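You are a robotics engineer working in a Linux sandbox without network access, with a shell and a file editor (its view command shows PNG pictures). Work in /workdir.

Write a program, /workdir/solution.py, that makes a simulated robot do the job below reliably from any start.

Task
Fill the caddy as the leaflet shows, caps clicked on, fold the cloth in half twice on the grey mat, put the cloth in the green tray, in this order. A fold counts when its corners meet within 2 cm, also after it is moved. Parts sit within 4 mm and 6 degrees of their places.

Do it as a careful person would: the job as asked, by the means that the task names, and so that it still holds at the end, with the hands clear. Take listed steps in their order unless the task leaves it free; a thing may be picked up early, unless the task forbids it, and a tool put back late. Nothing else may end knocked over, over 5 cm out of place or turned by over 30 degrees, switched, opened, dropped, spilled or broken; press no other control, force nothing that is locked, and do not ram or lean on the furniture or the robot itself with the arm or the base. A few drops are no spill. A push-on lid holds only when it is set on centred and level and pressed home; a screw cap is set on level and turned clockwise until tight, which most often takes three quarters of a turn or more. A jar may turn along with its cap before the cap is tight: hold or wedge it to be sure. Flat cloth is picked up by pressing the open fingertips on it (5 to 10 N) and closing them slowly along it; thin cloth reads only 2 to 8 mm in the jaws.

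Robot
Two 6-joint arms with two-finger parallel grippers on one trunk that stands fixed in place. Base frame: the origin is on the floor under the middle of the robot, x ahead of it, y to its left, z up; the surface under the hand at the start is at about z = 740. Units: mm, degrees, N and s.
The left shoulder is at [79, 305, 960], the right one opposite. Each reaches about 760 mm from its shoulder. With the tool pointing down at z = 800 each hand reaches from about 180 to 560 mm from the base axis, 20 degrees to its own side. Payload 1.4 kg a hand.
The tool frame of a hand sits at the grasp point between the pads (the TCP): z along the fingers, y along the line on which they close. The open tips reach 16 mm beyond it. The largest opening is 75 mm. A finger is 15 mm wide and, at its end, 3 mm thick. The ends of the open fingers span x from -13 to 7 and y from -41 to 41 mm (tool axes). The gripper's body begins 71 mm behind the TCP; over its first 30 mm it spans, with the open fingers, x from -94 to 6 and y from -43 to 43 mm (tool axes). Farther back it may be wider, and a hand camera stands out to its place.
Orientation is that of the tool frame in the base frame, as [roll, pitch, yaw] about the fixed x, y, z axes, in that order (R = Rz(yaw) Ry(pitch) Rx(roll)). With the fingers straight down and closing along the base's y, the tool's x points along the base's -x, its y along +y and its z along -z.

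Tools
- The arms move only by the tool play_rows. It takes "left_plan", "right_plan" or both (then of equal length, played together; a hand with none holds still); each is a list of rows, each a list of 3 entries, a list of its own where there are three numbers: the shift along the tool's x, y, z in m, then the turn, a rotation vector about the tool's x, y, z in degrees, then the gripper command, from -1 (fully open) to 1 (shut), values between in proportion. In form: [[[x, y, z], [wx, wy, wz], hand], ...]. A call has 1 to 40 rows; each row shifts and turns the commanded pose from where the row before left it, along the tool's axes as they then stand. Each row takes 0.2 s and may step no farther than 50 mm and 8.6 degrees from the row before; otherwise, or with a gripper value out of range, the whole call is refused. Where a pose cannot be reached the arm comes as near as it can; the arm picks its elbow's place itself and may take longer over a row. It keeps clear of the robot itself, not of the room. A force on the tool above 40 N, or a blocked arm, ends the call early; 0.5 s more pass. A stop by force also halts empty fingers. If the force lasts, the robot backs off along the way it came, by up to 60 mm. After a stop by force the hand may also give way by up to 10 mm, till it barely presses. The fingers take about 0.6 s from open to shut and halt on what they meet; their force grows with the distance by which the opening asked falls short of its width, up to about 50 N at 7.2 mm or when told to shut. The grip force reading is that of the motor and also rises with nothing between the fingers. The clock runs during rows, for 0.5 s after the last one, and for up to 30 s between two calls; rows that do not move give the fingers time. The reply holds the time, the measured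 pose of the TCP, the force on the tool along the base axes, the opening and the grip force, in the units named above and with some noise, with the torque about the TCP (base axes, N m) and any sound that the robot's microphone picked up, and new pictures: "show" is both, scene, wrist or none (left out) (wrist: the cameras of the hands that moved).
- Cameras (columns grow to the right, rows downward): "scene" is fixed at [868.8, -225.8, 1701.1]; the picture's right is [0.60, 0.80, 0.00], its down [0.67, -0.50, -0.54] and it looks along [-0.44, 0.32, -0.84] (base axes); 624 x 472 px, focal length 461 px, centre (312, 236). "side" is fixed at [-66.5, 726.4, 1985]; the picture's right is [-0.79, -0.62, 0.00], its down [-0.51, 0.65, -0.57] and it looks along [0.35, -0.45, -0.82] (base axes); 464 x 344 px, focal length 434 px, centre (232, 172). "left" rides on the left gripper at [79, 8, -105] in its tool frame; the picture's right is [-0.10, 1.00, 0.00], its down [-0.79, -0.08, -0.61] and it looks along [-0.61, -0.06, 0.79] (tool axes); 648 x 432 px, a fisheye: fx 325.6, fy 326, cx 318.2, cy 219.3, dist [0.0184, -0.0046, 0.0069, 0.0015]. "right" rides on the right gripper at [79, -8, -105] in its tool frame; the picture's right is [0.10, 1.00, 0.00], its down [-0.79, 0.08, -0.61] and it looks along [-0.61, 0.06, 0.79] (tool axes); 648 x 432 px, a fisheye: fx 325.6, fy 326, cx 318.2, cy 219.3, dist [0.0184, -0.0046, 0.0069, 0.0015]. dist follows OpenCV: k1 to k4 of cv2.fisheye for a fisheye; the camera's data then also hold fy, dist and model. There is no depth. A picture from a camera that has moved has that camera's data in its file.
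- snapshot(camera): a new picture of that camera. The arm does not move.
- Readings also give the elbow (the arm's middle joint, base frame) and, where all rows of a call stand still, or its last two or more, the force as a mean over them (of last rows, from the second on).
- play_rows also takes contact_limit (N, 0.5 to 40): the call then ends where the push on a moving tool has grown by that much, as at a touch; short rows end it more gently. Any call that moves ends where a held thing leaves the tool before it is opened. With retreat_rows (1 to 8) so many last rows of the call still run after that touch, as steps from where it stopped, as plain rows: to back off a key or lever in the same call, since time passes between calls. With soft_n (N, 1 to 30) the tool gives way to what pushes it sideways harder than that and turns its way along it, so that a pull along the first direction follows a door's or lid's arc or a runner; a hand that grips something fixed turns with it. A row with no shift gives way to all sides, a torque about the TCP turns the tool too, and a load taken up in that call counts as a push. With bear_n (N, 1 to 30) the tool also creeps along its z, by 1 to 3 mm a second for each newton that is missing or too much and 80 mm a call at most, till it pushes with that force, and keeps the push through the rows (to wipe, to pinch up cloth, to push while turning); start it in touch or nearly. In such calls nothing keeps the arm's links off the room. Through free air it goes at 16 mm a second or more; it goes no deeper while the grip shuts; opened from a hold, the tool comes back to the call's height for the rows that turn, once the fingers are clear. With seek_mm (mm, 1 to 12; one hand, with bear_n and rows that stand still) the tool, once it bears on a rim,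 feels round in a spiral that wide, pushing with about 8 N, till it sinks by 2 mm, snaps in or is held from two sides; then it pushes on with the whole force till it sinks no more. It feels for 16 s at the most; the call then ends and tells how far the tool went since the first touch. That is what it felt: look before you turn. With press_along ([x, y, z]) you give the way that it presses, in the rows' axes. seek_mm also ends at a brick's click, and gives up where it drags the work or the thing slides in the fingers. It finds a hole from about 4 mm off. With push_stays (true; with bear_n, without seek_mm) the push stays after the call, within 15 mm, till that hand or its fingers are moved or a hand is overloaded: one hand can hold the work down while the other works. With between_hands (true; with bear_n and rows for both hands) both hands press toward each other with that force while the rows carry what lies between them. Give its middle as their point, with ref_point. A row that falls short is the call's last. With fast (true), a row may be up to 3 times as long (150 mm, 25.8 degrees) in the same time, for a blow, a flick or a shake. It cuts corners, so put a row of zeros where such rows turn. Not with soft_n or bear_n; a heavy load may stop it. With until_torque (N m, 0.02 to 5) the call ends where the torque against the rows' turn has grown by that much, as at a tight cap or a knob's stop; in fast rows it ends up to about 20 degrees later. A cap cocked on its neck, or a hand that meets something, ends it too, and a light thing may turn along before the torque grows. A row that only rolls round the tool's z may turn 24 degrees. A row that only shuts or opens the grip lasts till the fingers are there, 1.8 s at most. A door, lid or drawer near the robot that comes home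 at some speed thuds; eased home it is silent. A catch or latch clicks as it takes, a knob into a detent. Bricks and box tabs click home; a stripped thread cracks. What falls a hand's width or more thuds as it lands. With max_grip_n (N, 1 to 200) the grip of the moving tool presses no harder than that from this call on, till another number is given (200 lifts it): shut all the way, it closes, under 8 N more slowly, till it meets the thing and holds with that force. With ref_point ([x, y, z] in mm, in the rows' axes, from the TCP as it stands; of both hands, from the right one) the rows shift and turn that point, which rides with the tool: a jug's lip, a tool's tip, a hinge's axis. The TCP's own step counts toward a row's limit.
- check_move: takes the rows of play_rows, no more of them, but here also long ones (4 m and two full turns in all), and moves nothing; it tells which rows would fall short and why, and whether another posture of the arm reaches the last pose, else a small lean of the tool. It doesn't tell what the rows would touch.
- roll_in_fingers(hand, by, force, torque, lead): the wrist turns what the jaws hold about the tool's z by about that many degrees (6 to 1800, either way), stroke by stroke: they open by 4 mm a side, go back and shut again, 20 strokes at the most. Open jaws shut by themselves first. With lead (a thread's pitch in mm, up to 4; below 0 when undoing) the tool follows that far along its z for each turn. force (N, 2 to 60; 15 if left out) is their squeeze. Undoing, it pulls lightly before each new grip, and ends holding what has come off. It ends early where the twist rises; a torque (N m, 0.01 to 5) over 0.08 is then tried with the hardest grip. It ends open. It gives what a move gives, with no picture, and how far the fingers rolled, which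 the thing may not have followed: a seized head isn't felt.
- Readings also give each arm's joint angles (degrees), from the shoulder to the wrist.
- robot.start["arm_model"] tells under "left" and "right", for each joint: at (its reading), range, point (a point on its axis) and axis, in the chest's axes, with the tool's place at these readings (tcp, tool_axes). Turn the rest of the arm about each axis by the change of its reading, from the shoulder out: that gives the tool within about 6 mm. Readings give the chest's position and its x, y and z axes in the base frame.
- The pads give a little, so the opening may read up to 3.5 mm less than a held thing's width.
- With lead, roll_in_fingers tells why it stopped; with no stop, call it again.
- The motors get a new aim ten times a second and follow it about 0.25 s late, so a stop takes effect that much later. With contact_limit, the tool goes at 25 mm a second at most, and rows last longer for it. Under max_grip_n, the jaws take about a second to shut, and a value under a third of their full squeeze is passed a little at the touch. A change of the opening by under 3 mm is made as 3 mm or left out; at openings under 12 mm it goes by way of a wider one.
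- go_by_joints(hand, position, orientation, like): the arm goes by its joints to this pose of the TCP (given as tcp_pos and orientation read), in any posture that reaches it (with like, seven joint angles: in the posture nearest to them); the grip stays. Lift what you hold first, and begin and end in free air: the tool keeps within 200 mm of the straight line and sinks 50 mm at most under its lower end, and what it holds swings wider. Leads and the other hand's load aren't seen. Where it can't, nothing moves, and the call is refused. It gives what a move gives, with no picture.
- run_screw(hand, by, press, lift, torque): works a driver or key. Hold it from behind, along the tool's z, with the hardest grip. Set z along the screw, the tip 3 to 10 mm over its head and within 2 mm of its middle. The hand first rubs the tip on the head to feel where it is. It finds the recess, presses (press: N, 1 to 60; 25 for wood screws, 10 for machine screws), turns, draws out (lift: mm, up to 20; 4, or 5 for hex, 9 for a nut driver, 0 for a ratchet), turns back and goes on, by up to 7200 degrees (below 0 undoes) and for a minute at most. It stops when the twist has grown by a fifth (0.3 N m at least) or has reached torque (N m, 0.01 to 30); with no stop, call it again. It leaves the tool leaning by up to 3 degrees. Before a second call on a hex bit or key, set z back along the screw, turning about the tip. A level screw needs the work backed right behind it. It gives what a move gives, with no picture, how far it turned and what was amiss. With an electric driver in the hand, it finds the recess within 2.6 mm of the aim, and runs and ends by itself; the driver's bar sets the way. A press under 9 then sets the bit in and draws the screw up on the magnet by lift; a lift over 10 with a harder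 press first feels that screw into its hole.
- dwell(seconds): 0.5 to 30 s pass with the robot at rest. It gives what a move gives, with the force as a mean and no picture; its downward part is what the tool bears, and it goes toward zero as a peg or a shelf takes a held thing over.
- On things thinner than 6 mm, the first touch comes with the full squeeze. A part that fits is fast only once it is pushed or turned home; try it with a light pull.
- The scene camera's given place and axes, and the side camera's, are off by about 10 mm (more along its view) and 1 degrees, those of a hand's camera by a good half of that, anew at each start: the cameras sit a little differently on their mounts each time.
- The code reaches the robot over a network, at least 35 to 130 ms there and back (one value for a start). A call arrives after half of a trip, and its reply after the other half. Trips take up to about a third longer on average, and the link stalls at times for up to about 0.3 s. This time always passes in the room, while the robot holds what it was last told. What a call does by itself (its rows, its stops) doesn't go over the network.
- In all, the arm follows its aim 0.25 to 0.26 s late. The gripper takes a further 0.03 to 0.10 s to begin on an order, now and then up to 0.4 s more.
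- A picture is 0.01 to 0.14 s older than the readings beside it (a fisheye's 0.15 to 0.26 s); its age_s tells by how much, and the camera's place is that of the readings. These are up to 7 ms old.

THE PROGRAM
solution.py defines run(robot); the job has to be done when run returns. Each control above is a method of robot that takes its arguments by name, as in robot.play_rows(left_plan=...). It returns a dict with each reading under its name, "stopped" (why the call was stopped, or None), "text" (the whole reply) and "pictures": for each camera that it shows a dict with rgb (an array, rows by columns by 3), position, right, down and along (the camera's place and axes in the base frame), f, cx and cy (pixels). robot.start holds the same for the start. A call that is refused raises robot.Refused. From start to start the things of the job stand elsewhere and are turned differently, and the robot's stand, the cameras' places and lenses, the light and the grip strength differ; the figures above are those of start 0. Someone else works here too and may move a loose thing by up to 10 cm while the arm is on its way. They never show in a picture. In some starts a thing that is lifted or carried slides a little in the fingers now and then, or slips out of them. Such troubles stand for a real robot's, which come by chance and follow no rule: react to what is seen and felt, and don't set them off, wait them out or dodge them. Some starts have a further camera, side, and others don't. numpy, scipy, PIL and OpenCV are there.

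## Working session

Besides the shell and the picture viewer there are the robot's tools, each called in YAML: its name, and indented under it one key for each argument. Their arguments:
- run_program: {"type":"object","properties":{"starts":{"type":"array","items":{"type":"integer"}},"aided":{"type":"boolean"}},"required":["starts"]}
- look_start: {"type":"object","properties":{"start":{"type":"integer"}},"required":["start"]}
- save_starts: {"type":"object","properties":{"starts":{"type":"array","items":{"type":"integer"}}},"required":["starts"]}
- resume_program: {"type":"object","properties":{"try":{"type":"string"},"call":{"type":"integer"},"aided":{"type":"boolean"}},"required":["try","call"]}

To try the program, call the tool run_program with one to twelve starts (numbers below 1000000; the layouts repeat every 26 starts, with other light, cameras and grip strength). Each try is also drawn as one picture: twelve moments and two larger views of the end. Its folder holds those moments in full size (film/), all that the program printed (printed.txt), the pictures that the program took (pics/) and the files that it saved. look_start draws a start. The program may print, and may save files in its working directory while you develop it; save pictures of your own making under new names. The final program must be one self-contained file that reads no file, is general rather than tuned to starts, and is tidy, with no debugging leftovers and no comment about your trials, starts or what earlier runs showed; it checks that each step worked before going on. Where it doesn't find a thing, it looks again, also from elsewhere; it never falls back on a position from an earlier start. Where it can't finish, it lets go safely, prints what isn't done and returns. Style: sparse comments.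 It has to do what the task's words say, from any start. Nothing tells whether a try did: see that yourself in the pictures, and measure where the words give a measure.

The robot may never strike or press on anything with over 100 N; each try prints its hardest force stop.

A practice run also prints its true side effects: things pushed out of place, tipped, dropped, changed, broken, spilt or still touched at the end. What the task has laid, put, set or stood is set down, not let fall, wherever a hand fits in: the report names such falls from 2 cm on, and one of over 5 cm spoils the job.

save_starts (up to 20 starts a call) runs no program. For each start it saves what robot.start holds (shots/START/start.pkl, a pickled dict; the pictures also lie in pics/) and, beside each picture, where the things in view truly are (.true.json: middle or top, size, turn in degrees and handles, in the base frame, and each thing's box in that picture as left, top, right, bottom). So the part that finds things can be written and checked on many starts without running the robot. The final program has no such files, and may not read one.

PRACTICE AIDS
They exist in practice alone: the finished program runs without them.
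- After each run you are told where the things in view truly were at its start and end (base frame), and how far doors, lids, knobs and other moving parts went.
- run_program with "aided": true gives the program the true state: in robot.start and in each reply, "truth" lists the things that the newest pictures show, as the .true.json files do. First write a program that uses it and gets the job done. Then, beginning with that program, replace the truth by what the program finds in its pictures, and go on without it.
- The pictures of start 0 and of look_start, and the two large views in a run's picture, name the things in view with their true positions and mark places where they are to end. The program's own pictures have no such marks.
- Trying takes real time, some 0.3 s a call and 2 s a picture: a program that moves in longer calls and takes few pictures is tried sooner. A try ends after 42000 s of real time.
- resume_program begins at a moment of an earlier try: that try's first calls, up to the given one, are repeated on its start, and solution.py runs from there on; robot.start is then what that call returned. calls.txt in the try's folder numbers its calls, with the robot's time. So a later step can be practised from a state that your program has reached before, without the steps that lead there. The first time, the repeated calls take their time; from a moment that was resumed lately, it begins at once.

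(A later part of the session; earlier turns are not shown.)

```bash
cd /workdir && cat runs/044_start3/out.txt | cut -c1-110; grep -v "None \[\]" runs/044_start3/text.txt | cut -c1-250 | head
```

```text
restored /workdir/runs/011_start3/ck_77_cal_149.5.pkl -8.73252477684666
black marker 78
    refit black marker 0.84 moved [ 2.2 -0.8 -0. ] err [2.3 0.1 0.2] tilt 90
   take left tilt 0 q5 1 q6 15 cost 21 False
    refit black marker 0.81 moved [-1.4  0.9  0.7] err [1.  1.  0.9] tilt 90
   gripped 17.1 of 18.0 miss [0.3 0.4 0.2]
   put left tilt 0 q5 0 q6 73 cost 16
   entered [-0.2 -0.4 25.4]
   seated [-1.  -0.2  0.7]
black marker 93
    refit black marker 0.90 moved [-4.5 -0.9  0.8] err [0.5 0.2 0.8] tilt 90
   take left tilt 24 q5 20 q6 54 cost 10 True
    refit black marker 0.88 moved [-0.3 -0.8  0.4] err [ 0.2 -0.6  1.1] tilt 90
   gripped 17.1 of 18.0 miss [ 0.1 -1.5  0.9]
   put left tilt 66 q5 59 q6 -48 cost 4
   hold 0.84 [-0.8  0.2 -0.6] [ 0.1 -0.3 -0.2] 17.1
    refit caddy 0.82 moved [-0.2  0.6  0. ] err [ 0.3  1.2 -0.1] tilt 0
   hold 0.81 [ 0.4  0.1 -0.6] [-0.2  1.8  0.5] 17.1
    refit caddy 0.74 moved [-1.  -1.8  1. ] err [-0.7 -0.6  0.9] tilt 0
   miss [ 4.2 -0.5  0.3] skew 2.4
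   hold 0.88 [-0.4  0.   0.6] [ 0.1 -1.2 -0.1] 17.1
    refit caddy 0.75 moved [-0.1 -0.3  0.1] err [-0.7 -0.8  1. ] tilt 0
   miss [-2.2 -1.2 -0.7] skew 1.3
   hold 0.86 [-0.1  0.1  0.1] [ 0.1 -0.9 -0.2] 17.1
    refit caddy 0.79 moved [-0.   0.  -0.1] err [-0.8 -0.8  1. ] tilt 0
   miss [-1.5 -0.9  0.9] skew 2.2
   hold 0.81 [-0.  0. -0.] [ 0.  -0.1  0. ] 17.1
    refit caddy 0.74 moved [-0.  -0.2  0.2] err [-0.8 -1.1  1.2] tilt 0
   miss [-0.1  0.4 -0.3] skew 0.4
   dip [0.5 0.9 0. ] [-1.6 -4.3 41.1]
   dip [0.5 0.9 0. ] [ 1.3  2.6 38.2]
   dip [0.5 0.9 0. ] [ 0.7  2.2 33.7]
   entered [ 0.7  2.2 33.7]
   straight [ 0.   1.  28.9]
   seated [0.4 1.1 1.1]
    refit black marker 0.28 moved [-2.4  0.8 -0.2] err [-3.6  0.3 -0.6] tilt 0
blue marker 132
    refit blue marker 0.86 moved [ 0.3 -0.5 -0.1] err [0.3 0.6 0.1] tilt 90
   take left tilt 6 q5 3 q6 23 cost 11 True
    refit blue marker 0.77 moved [ 0.2 -0.   0.7] err [0.5 0.5 0.7] tilt 90
   gripped 13.4 of 14.0 miss [ 0.2 -0.2  0.6]
   put left tilt 85 q5 -58 q6 8 cost 3
   hold 0.78 [-0.5  0.6 -0.4] [ 0.1  1.  -0.4] 13.4
    refit caddy 0.67 moved [ 1.2  1.9 -1.5] err [ 0.4  0.9 -0.4] tilt 0
   hold 0.84 [ 0.  -0.3 -0.6] [-0.  -0.7  0.7] 13.4
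   miss [-0.6  0.8 -3.7] skew 0.9
   dip [ 0.5 -0.9  0. ] [-2.   2.3 41.2]
   dip [ 0.5 -0.9  0. ] [ 2.3 -0.9 38.8]
   dip [ 0.5 -0.9  0. ] [ 2.5 -0.8 34.3]
   entered [ 2.5 -0.8 34.3]
   straight [ 2.  -0.4 32.1]
   seated [ 2.9 -0.5  2.6]
    refit blue marker 0.81 moved [-0.8  0.8  2. ] err [-0.2  0.5 -0.2] tilt 0
red marker 159
    refit red marker 0.84 moved [0.3 0.3 0.4] err [0.4 0.4 0.8] tilt 90
   take left tilt 21 q5 20 q6 -3 cost 12 True
    refit red marker 0.83 moved [ 0.1 -0.4  0.1] err [ 0.5 -0.1  0.9] tilt 90
   gripped 16.8 of 14.0 miss [1.5 0.7 0.4]
   put left tilt 84 q5 -58 q6 9 cost 3
   hold 0.82 [-2.2  0.1 -1.9] [ 0.1 -3.1 -0.2] 16.8
    refit caddy 0.84 moved [0.5 0.1 0.2] err [ 0.9  1.  -0.2] tilt 0
   hold 0.84 [ 0.  -0.  -0.3] [ 0.1 -0.5  0. ] 16.8
   miss [ 1.7  0.8 -3.2] skew 0.4
   hold 0.78 [-0.  -0.   0.1] [0.1 0.2 0. ] 16.8
   miss [-0.4 -0.5 -0.1] skew 0.1
   dip [ 0.5 -0.9  0. ] [-1.4  4.1 41. ]
   dip [ 0.5 -0.9  0. ] [ 2.4 -1.6 37.1]
   dip [ 0.5 -0.9  0. ] [ 2.9 -2.2 33.3]
   entered [ 2.9 -2.2 33.3]
   straight [ 2.6 -1.5 29.4]
   seated [ 3.8 -3.   2.8]
    refit red marker 0.68 moved [-0.   1.3  0.8] err [ 0.4  1.4 -1.4] tilt 0
green marker 187
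    refit green marker 0.89 moved [-0.  -1.   0.3] err [ 0.1 -0.1  0.6] tilt 90
   take left tilt 20 q5 -17 q6 27 cost 14 True
    refit green marker 0.77 moved [0.1 1.2 0.4] err [0.2 1.1 1. ] tilt 90
   gripped 13.2 of 14.0 miss [0.4 0.2 0.4]
   put left tilt 90 q5 -82 q6 -1 cost 5
   hold 0.91 [-0.3  0.  -0.6] [0.  0.3 0.1] 13.2
    refit caddy 0.82 moved [-0.2  0.   0.1] err [ 0.7  1.  -0. ] tilt 0
   hold 0.84 [0.  0.4 0.1] [ 0.   0.1 -0.4] 13.2
   miss [ 1.   0.5 -3.8] skew 0.7
   dip [ 0.5 -0.9  0. ] [-0.5  3.8 41.1]
   dip [ 0.5 -0.9  0. ] [ 1.5 -0.8 38.7]
   dip [ 0.5 -0.9  0. ] [ 1.7 -2.1 34.4]
   entered [ 1.7 -2.1 34.4]
   straight [ 0.6 -1.2 30.8]
   seated [1.5 0.1 2.3]
    refit green marker 0.72 moved [-0.   1.1  1. ] err [ 0.7  1.6 -1.2] tilt 0
checkpoint 213 two
78 snapshot {'camera': 'scene'} None None ['taken']
```

```bash
cd /workdir
python3 - <<'EOF'
s=open('src/i_plan.py').read()
s=s.replace("[Pose([*HOLES[thing.colour][:2], FLOOR])], HOLES[thing.colour][2] - FLOOR)","[Pose(HOLES[thing.colour] - HOLE_DEPTH * UP)], HOLE_DEPTH)")
open('src/i_plan.py','w').write(s)
s=open('src/f_things.py').read()
s=s.replace("FLOOR, DECK = 4., 20.","FLOOR, DECK, HOLE_DEPTH = 4., 20., 40.")
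open('src/f_things.py','w').write(s)
s=open('src/j_hands.py').read()
s=s.replace("""        self.relax(arm)
        self.let_go(arm, stance.way, stance.opening + 1)
""","""        if base and thing.shape is CAP:
            self.press(arm, goal)
        self.relax(arm)
        self.let_go(arm, stance.way, stance.opening + 1)
""")
open('src/j_hands.py','w').write(s)
EOF
cat > dev/cd2.py <<'EOF'
class L(Hands):
    def press(self, arm, goal):
        self.grip([arm], 0, 1, max_grip_n=200)
        for F in (4, 8, 12, 16, 20, 24, 28):
            r = self.play({arm: np.linspace(arm.order, self.bearing_on(arm, -F * UP, arm.hold.p), 5)[1:]})
            log('   press', F, (arm.tool() * arm.hold).p - goal.p, 'tilt %.1f' % norm(turn_of((arm.tool() * arm.hold).R.T @ goal.R)), arm.force, arm.opening, [l for l in r['text'].split('\n') if 'sound' in l or 'click' in l or 'hear' in l])
            if 'click' in r['text']: break
        self.relax(arm); v = self.look(arm); self.crop(v, 0, 'pressed'); self.check_hold(arm, v); self.note('cap', arm.held, arm.tool() * arm.hold)
def run(robot):
    robot = Rec(robot); b = restore(L, robot)
    try:
        b.shot('start')
        for th in b.caps[:2]:
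            for k in range(3):
                log(th.name, robot.n); b.face_cap(th, b.find(th)); g = b.seat(th); st, seat = b.plan(th, g); log('   take', b.desc(st), 'cost %.0f' % b.plan_cost, seat is g)
                b.take(th, st); b.put(st.arm, seat)
                if seat is g: break
            v = b.gaze(th.middle(), 200., [th]); b.crop(v, 0, 'after'); b.refit(th, v)
        checkpoint(b, 'caps')
    except Exception: print(traceback.format_exc()[-700:])
EOF
python3 build.py dbg cd2; echo 044 > tmp/from
```

```text
(no output)
```

resume_program:
  try: "044_start3"
  call: 213
  aided: true

```text
start 3: the program crashed; ended at 417 s after 0 calls; force stops 0; side effects: none; picture: runs/045_start3/film.png
truly, at the start (base frame, mm): marker caddy middle [557.0, 248.0, 763.0], turned -171.0 degrees; black marker middle [373.0, 397.0, 755.0], turned -90.0 degrees; blue marker middle [373.0, 485.0, 755.0], turned -90.0 degrees; red marker middle [373.0, 355.0, 755.0], turned -90.0 degrees; green marker middle [373.0, 441.0, 755.0], turned -90.0 degrees; board eraser middle [669.0, 444.0, 755.0], turned 115.0 degrees; board spray bottle middle [512.0, 400.0, 798.0], turned -144.0 degrees; black marker cap middle [531.0, 483.0, 750.0], turned 92.0 degrees; blue marker cap middle [363.0, 272.0, 750.0], turned -70.0 degrees; red marker cap middle [464.0, 522.0, 750.0], turned -166.0 degrees; green marker cap middle [273.0, 469.0, 750.0], turned 80.0 degrees; cloth middle [473.0, -29.0, 744.0], its own corners [[293.0, 92.0, 743.0], [351.0, -208.0, 743.0], [652.0, -145.0, 743.0], [598.0, 139.0, 743.0]], 99% lying open; grey mat top [484.0, -5.0, 742.0], turned -90.0 degrees; tray top [680.0, -327.0, 744.0], turned -90.0 degrees
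truly, at the end (base frame, mm): marker caddy middle [557.0, 248.0, 763.0], turned -171.0 degrees; black marker middle [627.0, 228.0, 810.0], turned -13.0 degrees; blue marker middle [635.0, 410.0, 749.0], turned -135.0 degrees; red marker middle [540.0, 216.0, 810.0], turned -165.0 degrees; green marker middle [497.0, 209.0, 810.0], turned -134.0 degrees; board eraser middle [669.0, 444.0, 755.0], turned 116.0 degrees; board spray bottle middle [512.0, 400.0, 798.0], turned -144.0 degrees; black marker cap middle [531.0, 483.0, 750.0], turned 92.0 degrees; blue marker cap middle [363.0, 272.0, 750.0], turned -70.0 degrees; red marker cap middle [464.0, 522.0, 750.0], turned -166.0 degrees; green marker cap middle [273.0, 469.0, 750.0], turned 80.0 degrees; cloth middle [473.0, -29.0, 744.0], its own corners [[293.0, 92.0, 743.0], [351.0, -208.0, 743.0], [652.0, -145.0, 743.0], [598.0, 139.0, 743.0]], 99% lying open; grey mat top [484.0, -5.0, 742.0], turned -90.0 degrees; tray top [680.0, -327.0, 744.0], turned -90.0 degrees; leaflet middle [841.0, 159.0, 873.0], turned -94.0 degrees
Traceback (most recent call last):
  File "solution.py", line 1617, in run
    robot = Rec(robot); b = restore(L, robot)
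                            ~~~~~~~^^^^^^^^^^
  File "solution.py", line 1584, in restore
    b = cls.__new__(cls); b.__dict__.update(best[2]); robot.n = int(os.path.basename(best[1]).split('_')[1]); log('restored', best[1], best[0])
                                            ~~~~^^^
TypeError: 'NoneType' object is not subscriptable
```

```bash
cd /workdir && cat runs/045_start3/out.txt | cut -c1-150; grep -v "None \[\]" runs/045_start3/text.txt | cut -c1-250 | head
```

```text
cat: runs/045_start3/out.txt: No such file or directory
```

```bash
cd /workdir && python3 - <<'EOF'
s=open('dev/rec.py').read()
s=s.replace("for f in sorted(glob.glob('/workdir/runs/*/ck_*.pkl')):\n        if abs(float(f[:-4].split('_')[-1]) - st['clock']) > .45: continue","for f in sorted(glob.glob('/workdir/runs/' + open('/workdir/tmp/from').read().strip() + '*/ck_*.pkl')):\n        if abs(float(f[:-4].split('_')[-1]) - st['clock']) > 15: continue")
open('dev/rec.py','w').write(s)
EOF
sed -i 's/for th in b.caps\[:2\]:/for th in [b.caps[0], b.caps[2]]:/' dev/cd2.py; python3 build.py dbg cd2
```

```text
(no output)
```

resume_program:
  try: "044_start3"
  call: 213
  aided: true

```text
start 3: the program ran to its end; ended at 466 s after 31 calls; force stops 0; side effects: wb black cap is still touched; picture: runs/046_start3/film.png
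truly, at the start (base frame, mm): marker caddy middle [557.0, 248.0, 763.0], turned -171.0 degrees; black marker middle [373.0, 397.0, 755.0], turned -90.0 degrees; blue marker middle [373.0, 485.0, 755.0], turned -90.0 degrees; red marker middle [373.0, 355.0, 755.0], turned -90.0 degrees; green marker middle [373.0, 441.0, 755.0], turned -90.0 degrees; board eraser middle [669.0, 444.0, 755.0], turned 115.0 degrees; board spray bottle middle [512.0, 400.0, 798.0], turned -144.0 degrees; black marker cap middle [531.0, 483.0, 750.0], turned 92.0 degrees; blue marker cap middle [363.0, 272.0, 750.0], turned -70.0 degrees; red marker cap middle [464.0, 522.0, 750.0], turned -166.0 degrees; green marker cap middle [273.0, 469.0, 750.0], turned 80.0 degrees; cloth middle [473.0, -29.0, 744.0], its own corners [[293.0, 92.0, 743.0], [351.0, -208.0, 743.0], [652.0, -145.0, 743.0], [598.0, 139.0, 743.0]], 99% lying open; grey mat top [484.0, -5.0, 742.0], turned -90.0 degrees; tray top [680.0, -327.0, 744.0], turned -90.0 degrees
truly, at the end (base frame, mm): marker caddy middle [557.0, 248.0, 763.0], turned -171.0 degrees; black marker middle [627.0, 228.0, 814.0], turned -13.0 degrees; blue marker middle [635.0, 410.0, 749.0], turned -135.0 degrees; red marker middle [540.0, 216.0, 810.0], turned -165.0 degrees; green marker middle [496.0, 209.0, 810.0], turned -134.0 degrees; board eraser middle [669.0, 444.0, 755.0], turned 116.0 degrees; board spray bottle middle [512.0, 400.0, 798.0], turned -144.0 degrees; black marker cap middle [627.0, 227.0, 868.0], turned 141.0 degrees; blue marker cap middle [363.0, 272.0, 750.0], turned -70.0 degrees; red marker cap middle [464.0, 522.0, 750.0], turned -166.0 degrees; green marker cap middle [273.0, 469.0, 750.0], turned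 80.0 degrees; cloth middle [473.0, -29.0, 744.0], its own corners [[293.0, 92.0, 743.0], [351.0, -208.0, 743.0], [652.0, -145.0, 743.0], [598.0, 139.0, 743.0]], 99% lying open; grey mat top [484.0, -5.0, 742.0], turned -90.0 degrees; tray top [680.0, -327.0, 744.0], turned -90.0 degrees; leaflet middle [841.0, 159.0, 873.0], turned -94.0 degrees
Traceback (most recent call last):
  File "solution.py", line 1623, in run
    b.take(th, st); b.put(st.arm, seat)
                    ~~~~~^^^^^^^^^^^^^^
  File "solution.py", line 1520, in put
    self.press(arm, goal)
    ~~~~~~~~~~^^^^^^^^^^^
  File "solution.py", line 1612, in press
    r = self.play({arm: np.linspace(arm.order, self.bearing_on(arm, -F * UP, arm.hold.p), 5)[1:]})
  File "solution.py", line 956, in play
    raise Halted(reply['stopped'] or 'a pose was out of reach')
<run_path>.Halted: stopped in row 4 (left hand): the arm was blocked; the commanded pose is now the measured one
```

```bash
cd /workdir && cat runs/046_start3/out.txt | cut -c1-150; grep -v "None \[\]" runs/046_start3/text.txt | cut -c1-250 | head
```

```text
restored /workdir/runs/044_start3/ck_213_two_416.9.pkl -8.0680619846699
black cap 214
    refit black cap 1.00 moved [ 1.6  0.4 -0.9] err [ 1.6  1.6 -0.7] tilt 90
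   cap end 0.03 ring 0.25 side 0.22
   take left tilt 16 q5 -15 q6 -61 cost 16 True
    refit black cap 1.00 moved [-0.8  0.3  0.7] err [0.9 1.9 0. ] tilt 90
   gripped 19.3 of 20.0 miss [ 0.1 -1.2 -2.6]
   put left tilt 78 q5 -56 q6 18 cost 4
   hold 0.97 [ 0.8  0.2 -0.3] [ 0.1 -0.6 -0.2] 19.3
    refit black marker 0.88 moved [-0.9 -0.6  1.7] err [-0.7  1.   0.1] tilt 0
   hold 1.00 [-0.2 -0.   0.4] [0.1 0.  0.1] 19.3
    refit black marker 0.91 moved [-0.   1.   0.2] err [-0.7  2.   0.3] tilt 0
   miss [ 0.   1.4 -4.9] skew 0.4
   hold 0.97 [ 0.1  0.  -0.1] [ 0.1 -0.2 -0.1] 19.3
    refit black marker 0.84 moved [0.4 0.5 0.7] err [-0.3  2.5  1.1] tilt 0
   miss [0.4 0.1 1.8] skew 0.6
   entered [ 0.9 -0.3 20. ]
   seated [ 1.5 -1.1 -0.5]
   press 4 [ 0.7 -0.  -3.3] tilt 0.4 [-3.9 -0.8  5.7] 18.8 []
   press 8 [ 0.9  0.9 -4.6] tilt 0.7 [-0.4  0.1  9. ] 18.8 []
   press 12 [ 0.  -0.3 -6.5] tilt 0.9 [-0.3  0.7 10.7] 18.8 []
   press 16 [-0.6  0.8 -8.9] tilt 1.2 [-0.1  0.  17.4] 18.8 ['heard: snap']
   press 20 [ -2.5   1.  -12. ] tilt 2.0 [-0.9 -1.3 19.4] 18.8 []
   press 24 [ -4.1   0.7 -18.3] tilt 3.1 [-1.  -0.9 21.9] 18.8 []
214 snapshot {'camera': 'scene'} None None ['taken']
241 play_rows {'left_plan': 4} 461.6 None ['heard: snap']
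244 play_rows {'left_plan': 4} 466.2 stopped in row 4 (left hand): the arm was blocked; the commanded pose is now the measured one ['stops so far: 1', 'stopped in row 4 (left hand): the arm was blocked; the commanded pose is now the measured one']
```

```bash
cd /workdir && wc -l src/*.py dev/*.py
```

```text
   115 src/a_kin.py
   102 src/b_shapes.py
   125 src/c_arm.py
   178 src/d_view.py
   155 src/e_calib.py
   221 src/f_things.py
   133 src/g_motion.py
    91 src/h_survey.py
   185 src/i_plan.py
   207 src/j_hands.py
    12 dev/cd1.py
    20 dev/cd2.py
    68 dev/cl.py
    25 dev/cl1.py
    16 dev/cl10.py
    10 dev/cl11.py
    26 dev/cl2.py
    36 dev/cl3.py
    30 dev/cl4.py
    23 dev/cl5.py
    16 dev/cl6.py
    39 dev/cl7.py
    20 dev/cl8.py
    15 dev/cl9.py
    72 dev/cm.py
    40 dev/ctl1.py
    16 dev/dbg.py
    23 dev/probe.py
    53 dev/rec.py
     5 dev/surv.py
    44 dev/survey1.py
  2121 total
```

```bash
cd /workdir && cat src/a_kin.py src/b_shapes.py src/c_arm.py
```

```text
from functools import cached_property
from itertools import combinations

import cv2
import numpy as np
from scipy import ndimage, sparse
from scipy.spatial.transform import Rotation

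UP = np.array([0., 0., 1.])
SHOULDER = {'left': np.array([60., 300., 960.]), 'right': np.array([60., -300., 960.])}
FLANGE_TO_TOOL = np.array([[0., 0., 1.], [0., 1., 0.], [-1., 0., 0.]])
TCP_IN_FLANGE = np.array([166.3, 0., -44.])
Q_LOW = np.array([-148., -88., 2., -88., -88., -118.])
Q_HIGH = np.array([148., 118., 175., 88., 88., 118.])


def unit(v):
    v = np.asarray(v, float)
    return v / np.maximum(np.linalg.norm(v, axis=-1, keepdims=True), 1e-12)


def norm(v):
    return np.linalg.norm(v, axis=-1)


def wrap(a, period=360.):
    return (a + period / 2) % period - period / 2


def heading(deg):
    return np.array([np.cos(np.radians(deg)), np.sin(np.radians(deg)), 0.])


def bearing(v):
    return float(np.degrees(np.arctan2(v[1], v[0])))


def rot(axis, deg):
    a = np.radians(deg)
    i, j = (axis + 1) % 3, (axis + 2) % 3
    R = np.zeros(np.shape(a) + (3, 3))
    R[..., axis, axis] = 1
    R[..., i, i] = R[..., j, j] = np.cos(a)
    R[..., j, i] = np.sin(a)
    R[..., i, j] = -np.sin(a)
    return R


def turn(v):
    return Rotation.from_rotvec(v, degrees=True).as_matrix()


def turn_of(R):
    return Rotation.from_matrix(R).as_rotvec(degrees=True)


def aim(azimuth, pitch=0., lean=0.):
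    """Tool axes: fingers down, swung forward by pitch and sideways by lean, facing azimuth."""
    return rot(2, azimuth) @ rot(0, lean) @ rot(1, -pitch) @ np.diag([-1., 1., -1.])


def chain(side, q):
    """Origins and axes of the six links, and the tool's pose."""
    q = np.asarray(q, float)
    R1 = rot(2, q[..., 0])
    R2 = R1 @ rot(1, q[..., 1])
    R3 = R2 @ rot(1, q[..., 2] - 90)
    R4 = R3 @ rot(1, q[..., 3])
    R5 = R4 @ rot(2, q[..., 4])
    R6 = R5 @ rot(0, q[..., 5])
    p2 = SHOULDER[side] + 20 * R1[..., 0]
    p3 = p2 + 264 * R2[..., 2]
    p4 = p3 + R3 @ np.array([245., 0., 60.])
    p5 = p4 + 74 * R4[..., 0]
    origins = [SHOULDER[side] + 0 * p2, p2, p3, p4, p5, p5]
    return origins, [R1, R2, R3, R4, R5, R6], p5 + R6 @ TCP_IN_FLANGE, R6 @ FLANGE_TO_TOOL


def forward(side, q):
    return chain(side, q)[2:]


def inverse(side, p, R):
    """Joint angles for a tool pose; NaN where the arm is too short."""
    R6 = R @ FLANGE_TO_TOOL.T
    w = p - R6 @ TCP_IN_FLANGE - SHOULDER[side]
    q1 = np.degrees(np.arctan2(w[..., 1], w[..., 0]))
    M = rot(2, -q1) @ R6
    q5 = np.degrees(np.arcsin(np.clip(M[..., 1, 0], -1, 1)))
    s = np.arctan2(-M[..., 2, 0], M[..., 0, 0])
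    q6 = np.degrees(np.arctan2(-M[..., 1, 2], M[..., 1, 1]))
    r = np.hypot(w[..., 0], w[..., 1]) - 20 - 74 * np.cos(s)
    z = w[..., 2] + 74 * np.sin(s)
    d, fore = np.hypot(r, z), np.hypot(245, 60)
    with np.errstate(invalid='ignore'):
        q2 = np.degrees(np.arctan2(r, z) - np.arccos((264 ** 2 + d * d - fore ** 2) / (2 * 264 * d)))
        q3 = 180 - np.degrees(np.arccos((264 ** 2 + fore ** 2 - d * d) / (2 * 264 * fore)) - np.arctan2(60, 245))
    return np.stack([q1, q2, q3, wrap(np.degrees(s) + 90 - q2 - q3), q5, q6], -1)


def slack(q):
    """Degrees left to the nearest joint limit (the stretched elbow counts as one)."""
    room = np.minimum(q - Q_LOW - [0, 0, 20, 0, 0, 0], Q_HIGH - q).min(-1)
    return np.where(np.isnan(room), -99., room)


def joints_of(reply, side):
    a = reply[side + '_joint angles']
    s = -1 if side == 'left' else 1
    return np.array([s * a[0], a[1], a[3], a[4], -s * (a[5] - 90), s * a[6]])


def pose_of(reply, side):
    R = Rotation.from_euler('xyz', reply[side + '_orientation'], degrees=True).as_matrix()
    return np.array(reply[side + '_tcp_pos'], float), R
TABLE = 740.
MAT, MAT_HALF = 742., 190.
MOUNT = {'left': (np.array([79.08, 8.75, -105.33]), rot(2, 95.58) @ rot(0, -37.76)),
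         'right': (np.array([79.07, -6.61, -105.26]), rot(2, 84.4) @ rot(0, -37.74))}
FINGER = np.array([[7, 16], [-5.5, 16], [-62, -38], [-88, -49], [-88, -70], [7, -70.]])


class Pose:
    """A rigid placement, or an array of them."""

    def __init__(self, p=(0., 0., 0.), R=np.eye(3)):
        self.p, self.R = np.array(p, float), np.array(R, float)

    def __mul__(self, other):
        return Pose(self.p + (self.R @ other.p[..., None])[..., 0], self.R @ other.R)

    def __getitem__(self, index):
        shape = np.broadcast_shapes(self.p.shape[:-1], self.R.shape[:-2])
        return Pose(np.broadcast_to(self.p, shape + (3,))[index], np.broadcast_to(self.R, shape + (3, 3))[index])

    def inv(self):
        back = np.swapaxes(self.R, -1, -2)
        return Pose(-(back @ self.p[..., None])[..., 0], back)

    def carry(self, points):
        return points @ np.swapaxes(self.R, -1, -2) + self.p[..., None, :]

    def shifted(self, v):
        return Pose(self.p + v, self.R)

    def toward(self, other, t):
        t = np.asarray(t, float)[..., None]
        return Pose(self.p + t * (other.p - self.p), self.R @ turn(t * turn_of(self.R.T @ other.R)))


def flat(x, y, z, yaw=0.):
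    return Pose([x, y, z], rot(2, yaw))


class Solid:
    """A box, or a cylinder about z, given by its half sizes."""

    def __init__(self, pose, half, round_=False):
        self.pose, self.half, self.round = pose, np.array(half, float), round_

    def at(self, pose):
        return Solid(pose * self.pose, self.half, self.round)

    def distance(self, points):
        d = np.abs((points - self.pose.p) @ self.pose.R)
        if self.round:
            a, b = np.hypot(d[..., 0], d[..., 1]) - self.half[0], d[..., 2] - self.half[2]
            return np.hypot(np.maximum(a, 0), np.maximum(b, 0)) + np.minimum(np.maximum(a, b), 0)
        d -= self.half
        return norm(np.maximum(d, 0)) + np.minimum(d.max(-1), 0)


def box(x0, x1, y0, y1, z0, z1):
    low, high = np.array([x0, y0, z0], float), np.array([x1, y1, z1], float)
    return Solid(Pose((low + high) / 2), (high - low) / 2)


def rod(z0, z1, radius):
    return Solid(Pose([0, 0, (z0 + z1) / 2]), [radius, radius, (z1 - z0) / 2], True)


def gap(solids, balls, cap=30.):
    """Least distance, up to cap, from balls (..., n, 4: centre and radius) to solids."""
    points = balls.reshape(-1, 4)
    least, (x, y, z, radius) = np.full(len(points), cap), np.ascontiguousarray(points.T)
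    for solid in solids:
        reach, near = np.abs(solid.pose.R) @ solid.half + cap, np.arange(len(points))
        for axis, values in ((2, z), (0, x), (1, y)):
            near = near[np.abs(values[near] - solid.pose.p[axis]) < reach[axis] + radius[near]]
        least[near] = np.minimum(least[near], solid.distance(points[near, :3]) - radius[near])
    return least.reshape(balls.shape[:-1]).min(-1)


def along(corners, step, closed=True):
    """Points at most step apart along a polygon."""
    corners = np.asarray(corners, float)
    ends = np.roll(corners, -1, 0) if closed else corners[1:]
    return np.concatenate([np.linspace(a, b, int(norm(b - a) / step) + 1, endpoint=False) for a, b in zip(corners, ends)])


def finger_points(opening, sign, step):
    rim = along(FINGER, step)
    plate = np.r_[rim, [[0, 0], [-8, -12], [-8, -30], [-25, -30], [-8, -50], [-35, -50], [-60, -55]]]
    thick = np.interp(plate[:, 1], [-57, -5, 16], [27, 6, 2.8])
    return np.concatenate([np.c_[plate[:, 0], sign * (opening / 2 + t), plate[:, 1]] for t in (0 * thick, thick)])


def hand_balls(side, opening):
    fingers = np.concatenate([finger_points(opening, sign, 9) for sign in (-1, 1)])
    body = [[x, y, -86, 17] for x in (-80, -56, -32, -8) for y in (-30, 0, 30)]
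    camera = [[*(MOUNT[side][0] - [x, 0, 0]), r] for x, r in ((0, 18), (25, 10), (45, 10), (65, 10))]
    return np.r_[np.c_[fingers, np.zeros(len(fingers))], body, camera, [[-44, 0, -125, 44]]]


def carry_balls(pose, balls):
    centres = pose.carry(balls[:, :3])
    return np.concatenate([centres, np.broadcast_to(balls[:, 3:], centres.shape[:-1] + (1,))], -1)
FLEX = np.array([0., .035, .065, .13, .35, 0.])
BACKLASH = .11
STICTION = np.array([.24, .25, .2, .15, .15, .15])
STIFFNESS = np.radians([80e3, 80e3, 80e3, 10e3, 10e3, 10e3])
LINK_MASS = [0., 1.47, .98, .47, .4, .8]
OPEN = 75.


class Stuck(Exception):
    """A step that did not work."""


class Halted(Stuck):
    """A move that ended early."""


class Slipped(Stuck):
    """A thing that has left the fingers."""


def joint_axes(frames):
    return [frame[..., k] for frame, k in zip(frames, (2, 1, 1, 1, 2, 0))]


def droop(side, q):
    """Degrees by which the links hang off their motors under their own weight."""
    origins, frames, _, _ = chain(side, q)
    centres = [origins[0], (origins[1] + origins[2]) / 2, (origins[2] + origins[3]) / 2 + 20 * frames[2][..., 2],
               (origins[3] + origins[4]) / 2, origins[4] + 20 * frames[4][..., 0], origins[4] + frames[5] @ [80., 0., -10.]]
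    torque = np.stack([sum(np.sum(np.cross(centres[k] - origins[j], -.00981 * LINK_MASS[k] * UP) * axis, -1)
                           for k in range(j, 6)) for j, axis in enumerate(joint_axes(frames))], -1)
    return FLEX * torque + BACKLASH * np.tanh(torque / .05)


class Arm:
    """One arm. Its joint angles are those of the motors; its poses are true ones, as far as it is calibrated."""

    def __init__(self, side, reply):
        self.side = side
        self.offsets = np.zeros(6)
        self.mount = Pose(*MOUNT[side])
        self.base = Pose()
        self.lens = Lens(reply['pictures'][side])
        self.lead = np.zeros(6)
        self.grip = -1.
        self.held = self.hold = None
        self.read(reply)
        self.order = self.q.copy()

    def read(self, reply):
        self.q = inverse(self.side, *pose_of(reply, self.side))
        if not np.all(np.abs(self.q - joints_of(reply, self.side)) < 3):
            self.q = joints_of(reply, self.side)
        self.q[0] -= BACKLASH * self.lead[0]
        self.opening = reply[self.side + '_grip_width']
        self.force = np.array(reply.get(self.side + '_mean force', reply[self.side + '_ft_force']), float)

    def tool(self, q=None):
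        q = self.q if q is None else q
        return self.base * Pose(*forward(self.side, q + self.offsets + droop(self.side, q)))

    def joints(self, tool):
        local = (self.base.inv() * tool)[...]
        q = inverse(self.side, local.p, local.R) - self.offsets
        return q - droop(self.side, q - droop(self.side, q))

    def balls(self, q, opening, load=None):
        """Balls that cover the arm from the elbow on, and what it holds."""
        origins, frames, _, _ = chain(self.side, q + self.offsets)
        fore = [origins[2] + frames[2] @ [x, 0., z] for x, z in ((0, 0), (60, 55), (120, 60), (180, 60), (245, 60))]
        centres = self.base.carry(np.stack(fore + [origins[4], origins[4] + 35 * frames[4][..., 2]], -2))
        radii = np.broadcast_to(np.array([48., 38, 36, 36, 44, 44, 40])[:, None], centres.shape[:-1] + (1,))
        hand = hand_balls(self.side, opening)
        hand = hand if load is None else np.r_[hand, load]
        return np.concatenate([carry_balls(self.tool(q), hand), np.concatenate([centres, radii], -1)], -2)

    def load(self):
        return carry_balls(self.hold, self.held.shape.balls) if self.held else None

    def solids(self):
        """The arm as an obstacle for the other one."""
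        balls = self.balls(self.q, self.opening)
        fingers = self.tool().carry(np.array([[-30., 0, -45], [0, 0, -15], self.mount.p]))
        balls = np.r_[balls[-8:], np.c_[fingers, [70, 50, 25]], [[*(balls[-7, :3] + SHOULDER[self.side]) / 2, 70]]]
        return [rod(-r, r, r).at(Pose(centre)) for *centre, r in balls]

    def levers(self, point, q=None):
        """Millimetres that a point of the tool moves for a degree of each joint."""
        q = self.q if q is None else q
        return ((self.tool(q + .01 * np.eye(6)) * Pose(point)).p - (self.tool(q) * Pose(point)).p).T / .01

    def line(self, goal, step=25., start=None):
        start = start or self.tool()
        n = int(max(norm(goal.p - start.p) / step, norm(turn_of(start.R.T @ goal.R)) / 5)) + 1
        return self.joints(start.toward(goal, np.arange(1, n + 1) / n))

    def sweep(self, vias, step=30.):
        """A path through joint space, in steps that rows can take."""
        path, start = [], self.q
        for via in vias:
            poses = self.tool(np.linspace(start, via, 25))
            shift = norm(np.diff(poses.p, axis=0)).max()
            swing = norm(turn_of(np.swapaxes(poses.R[:-1], 1, 2) @ poses.R[1:])).max()
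            ticks = np.linspace(0, 1, int(24 * max(shift / step, swing / 6)) + 2)
            path += list(start + np.outer(np.r_[ticks[1] / 2, ticks[1:-1], 1 - ticks[1] / 3, 1], via - start))
            start = via

    def orders(self, path):
        """Motor orders for a path: each joint is led by as much as friction keeps it back."""
        orders, last = [], self.q
        for q in path:
            moved = np.abs(q - last) > .02
            self.lead = np.where(moved, np.sign(q - last), self.lead)
            last = np.where(moved, q, last)
            orders.append(last + STICTION * self.lead)
        return np.array(orders)

    def steps(self, orders):
        poses = Pose(*forward(self.side, np.r_[[self.order], orders]))
        steps = poses[:-1].inv() * poses[1:]
        return steps.p, turn_of(steps.R)

    def rows(self, orders, grips):
        return [[(p / 1000).tolist(), w.tolist(), float(g)] for p, w, g in zip(*self.steps(orders), grips)]
```

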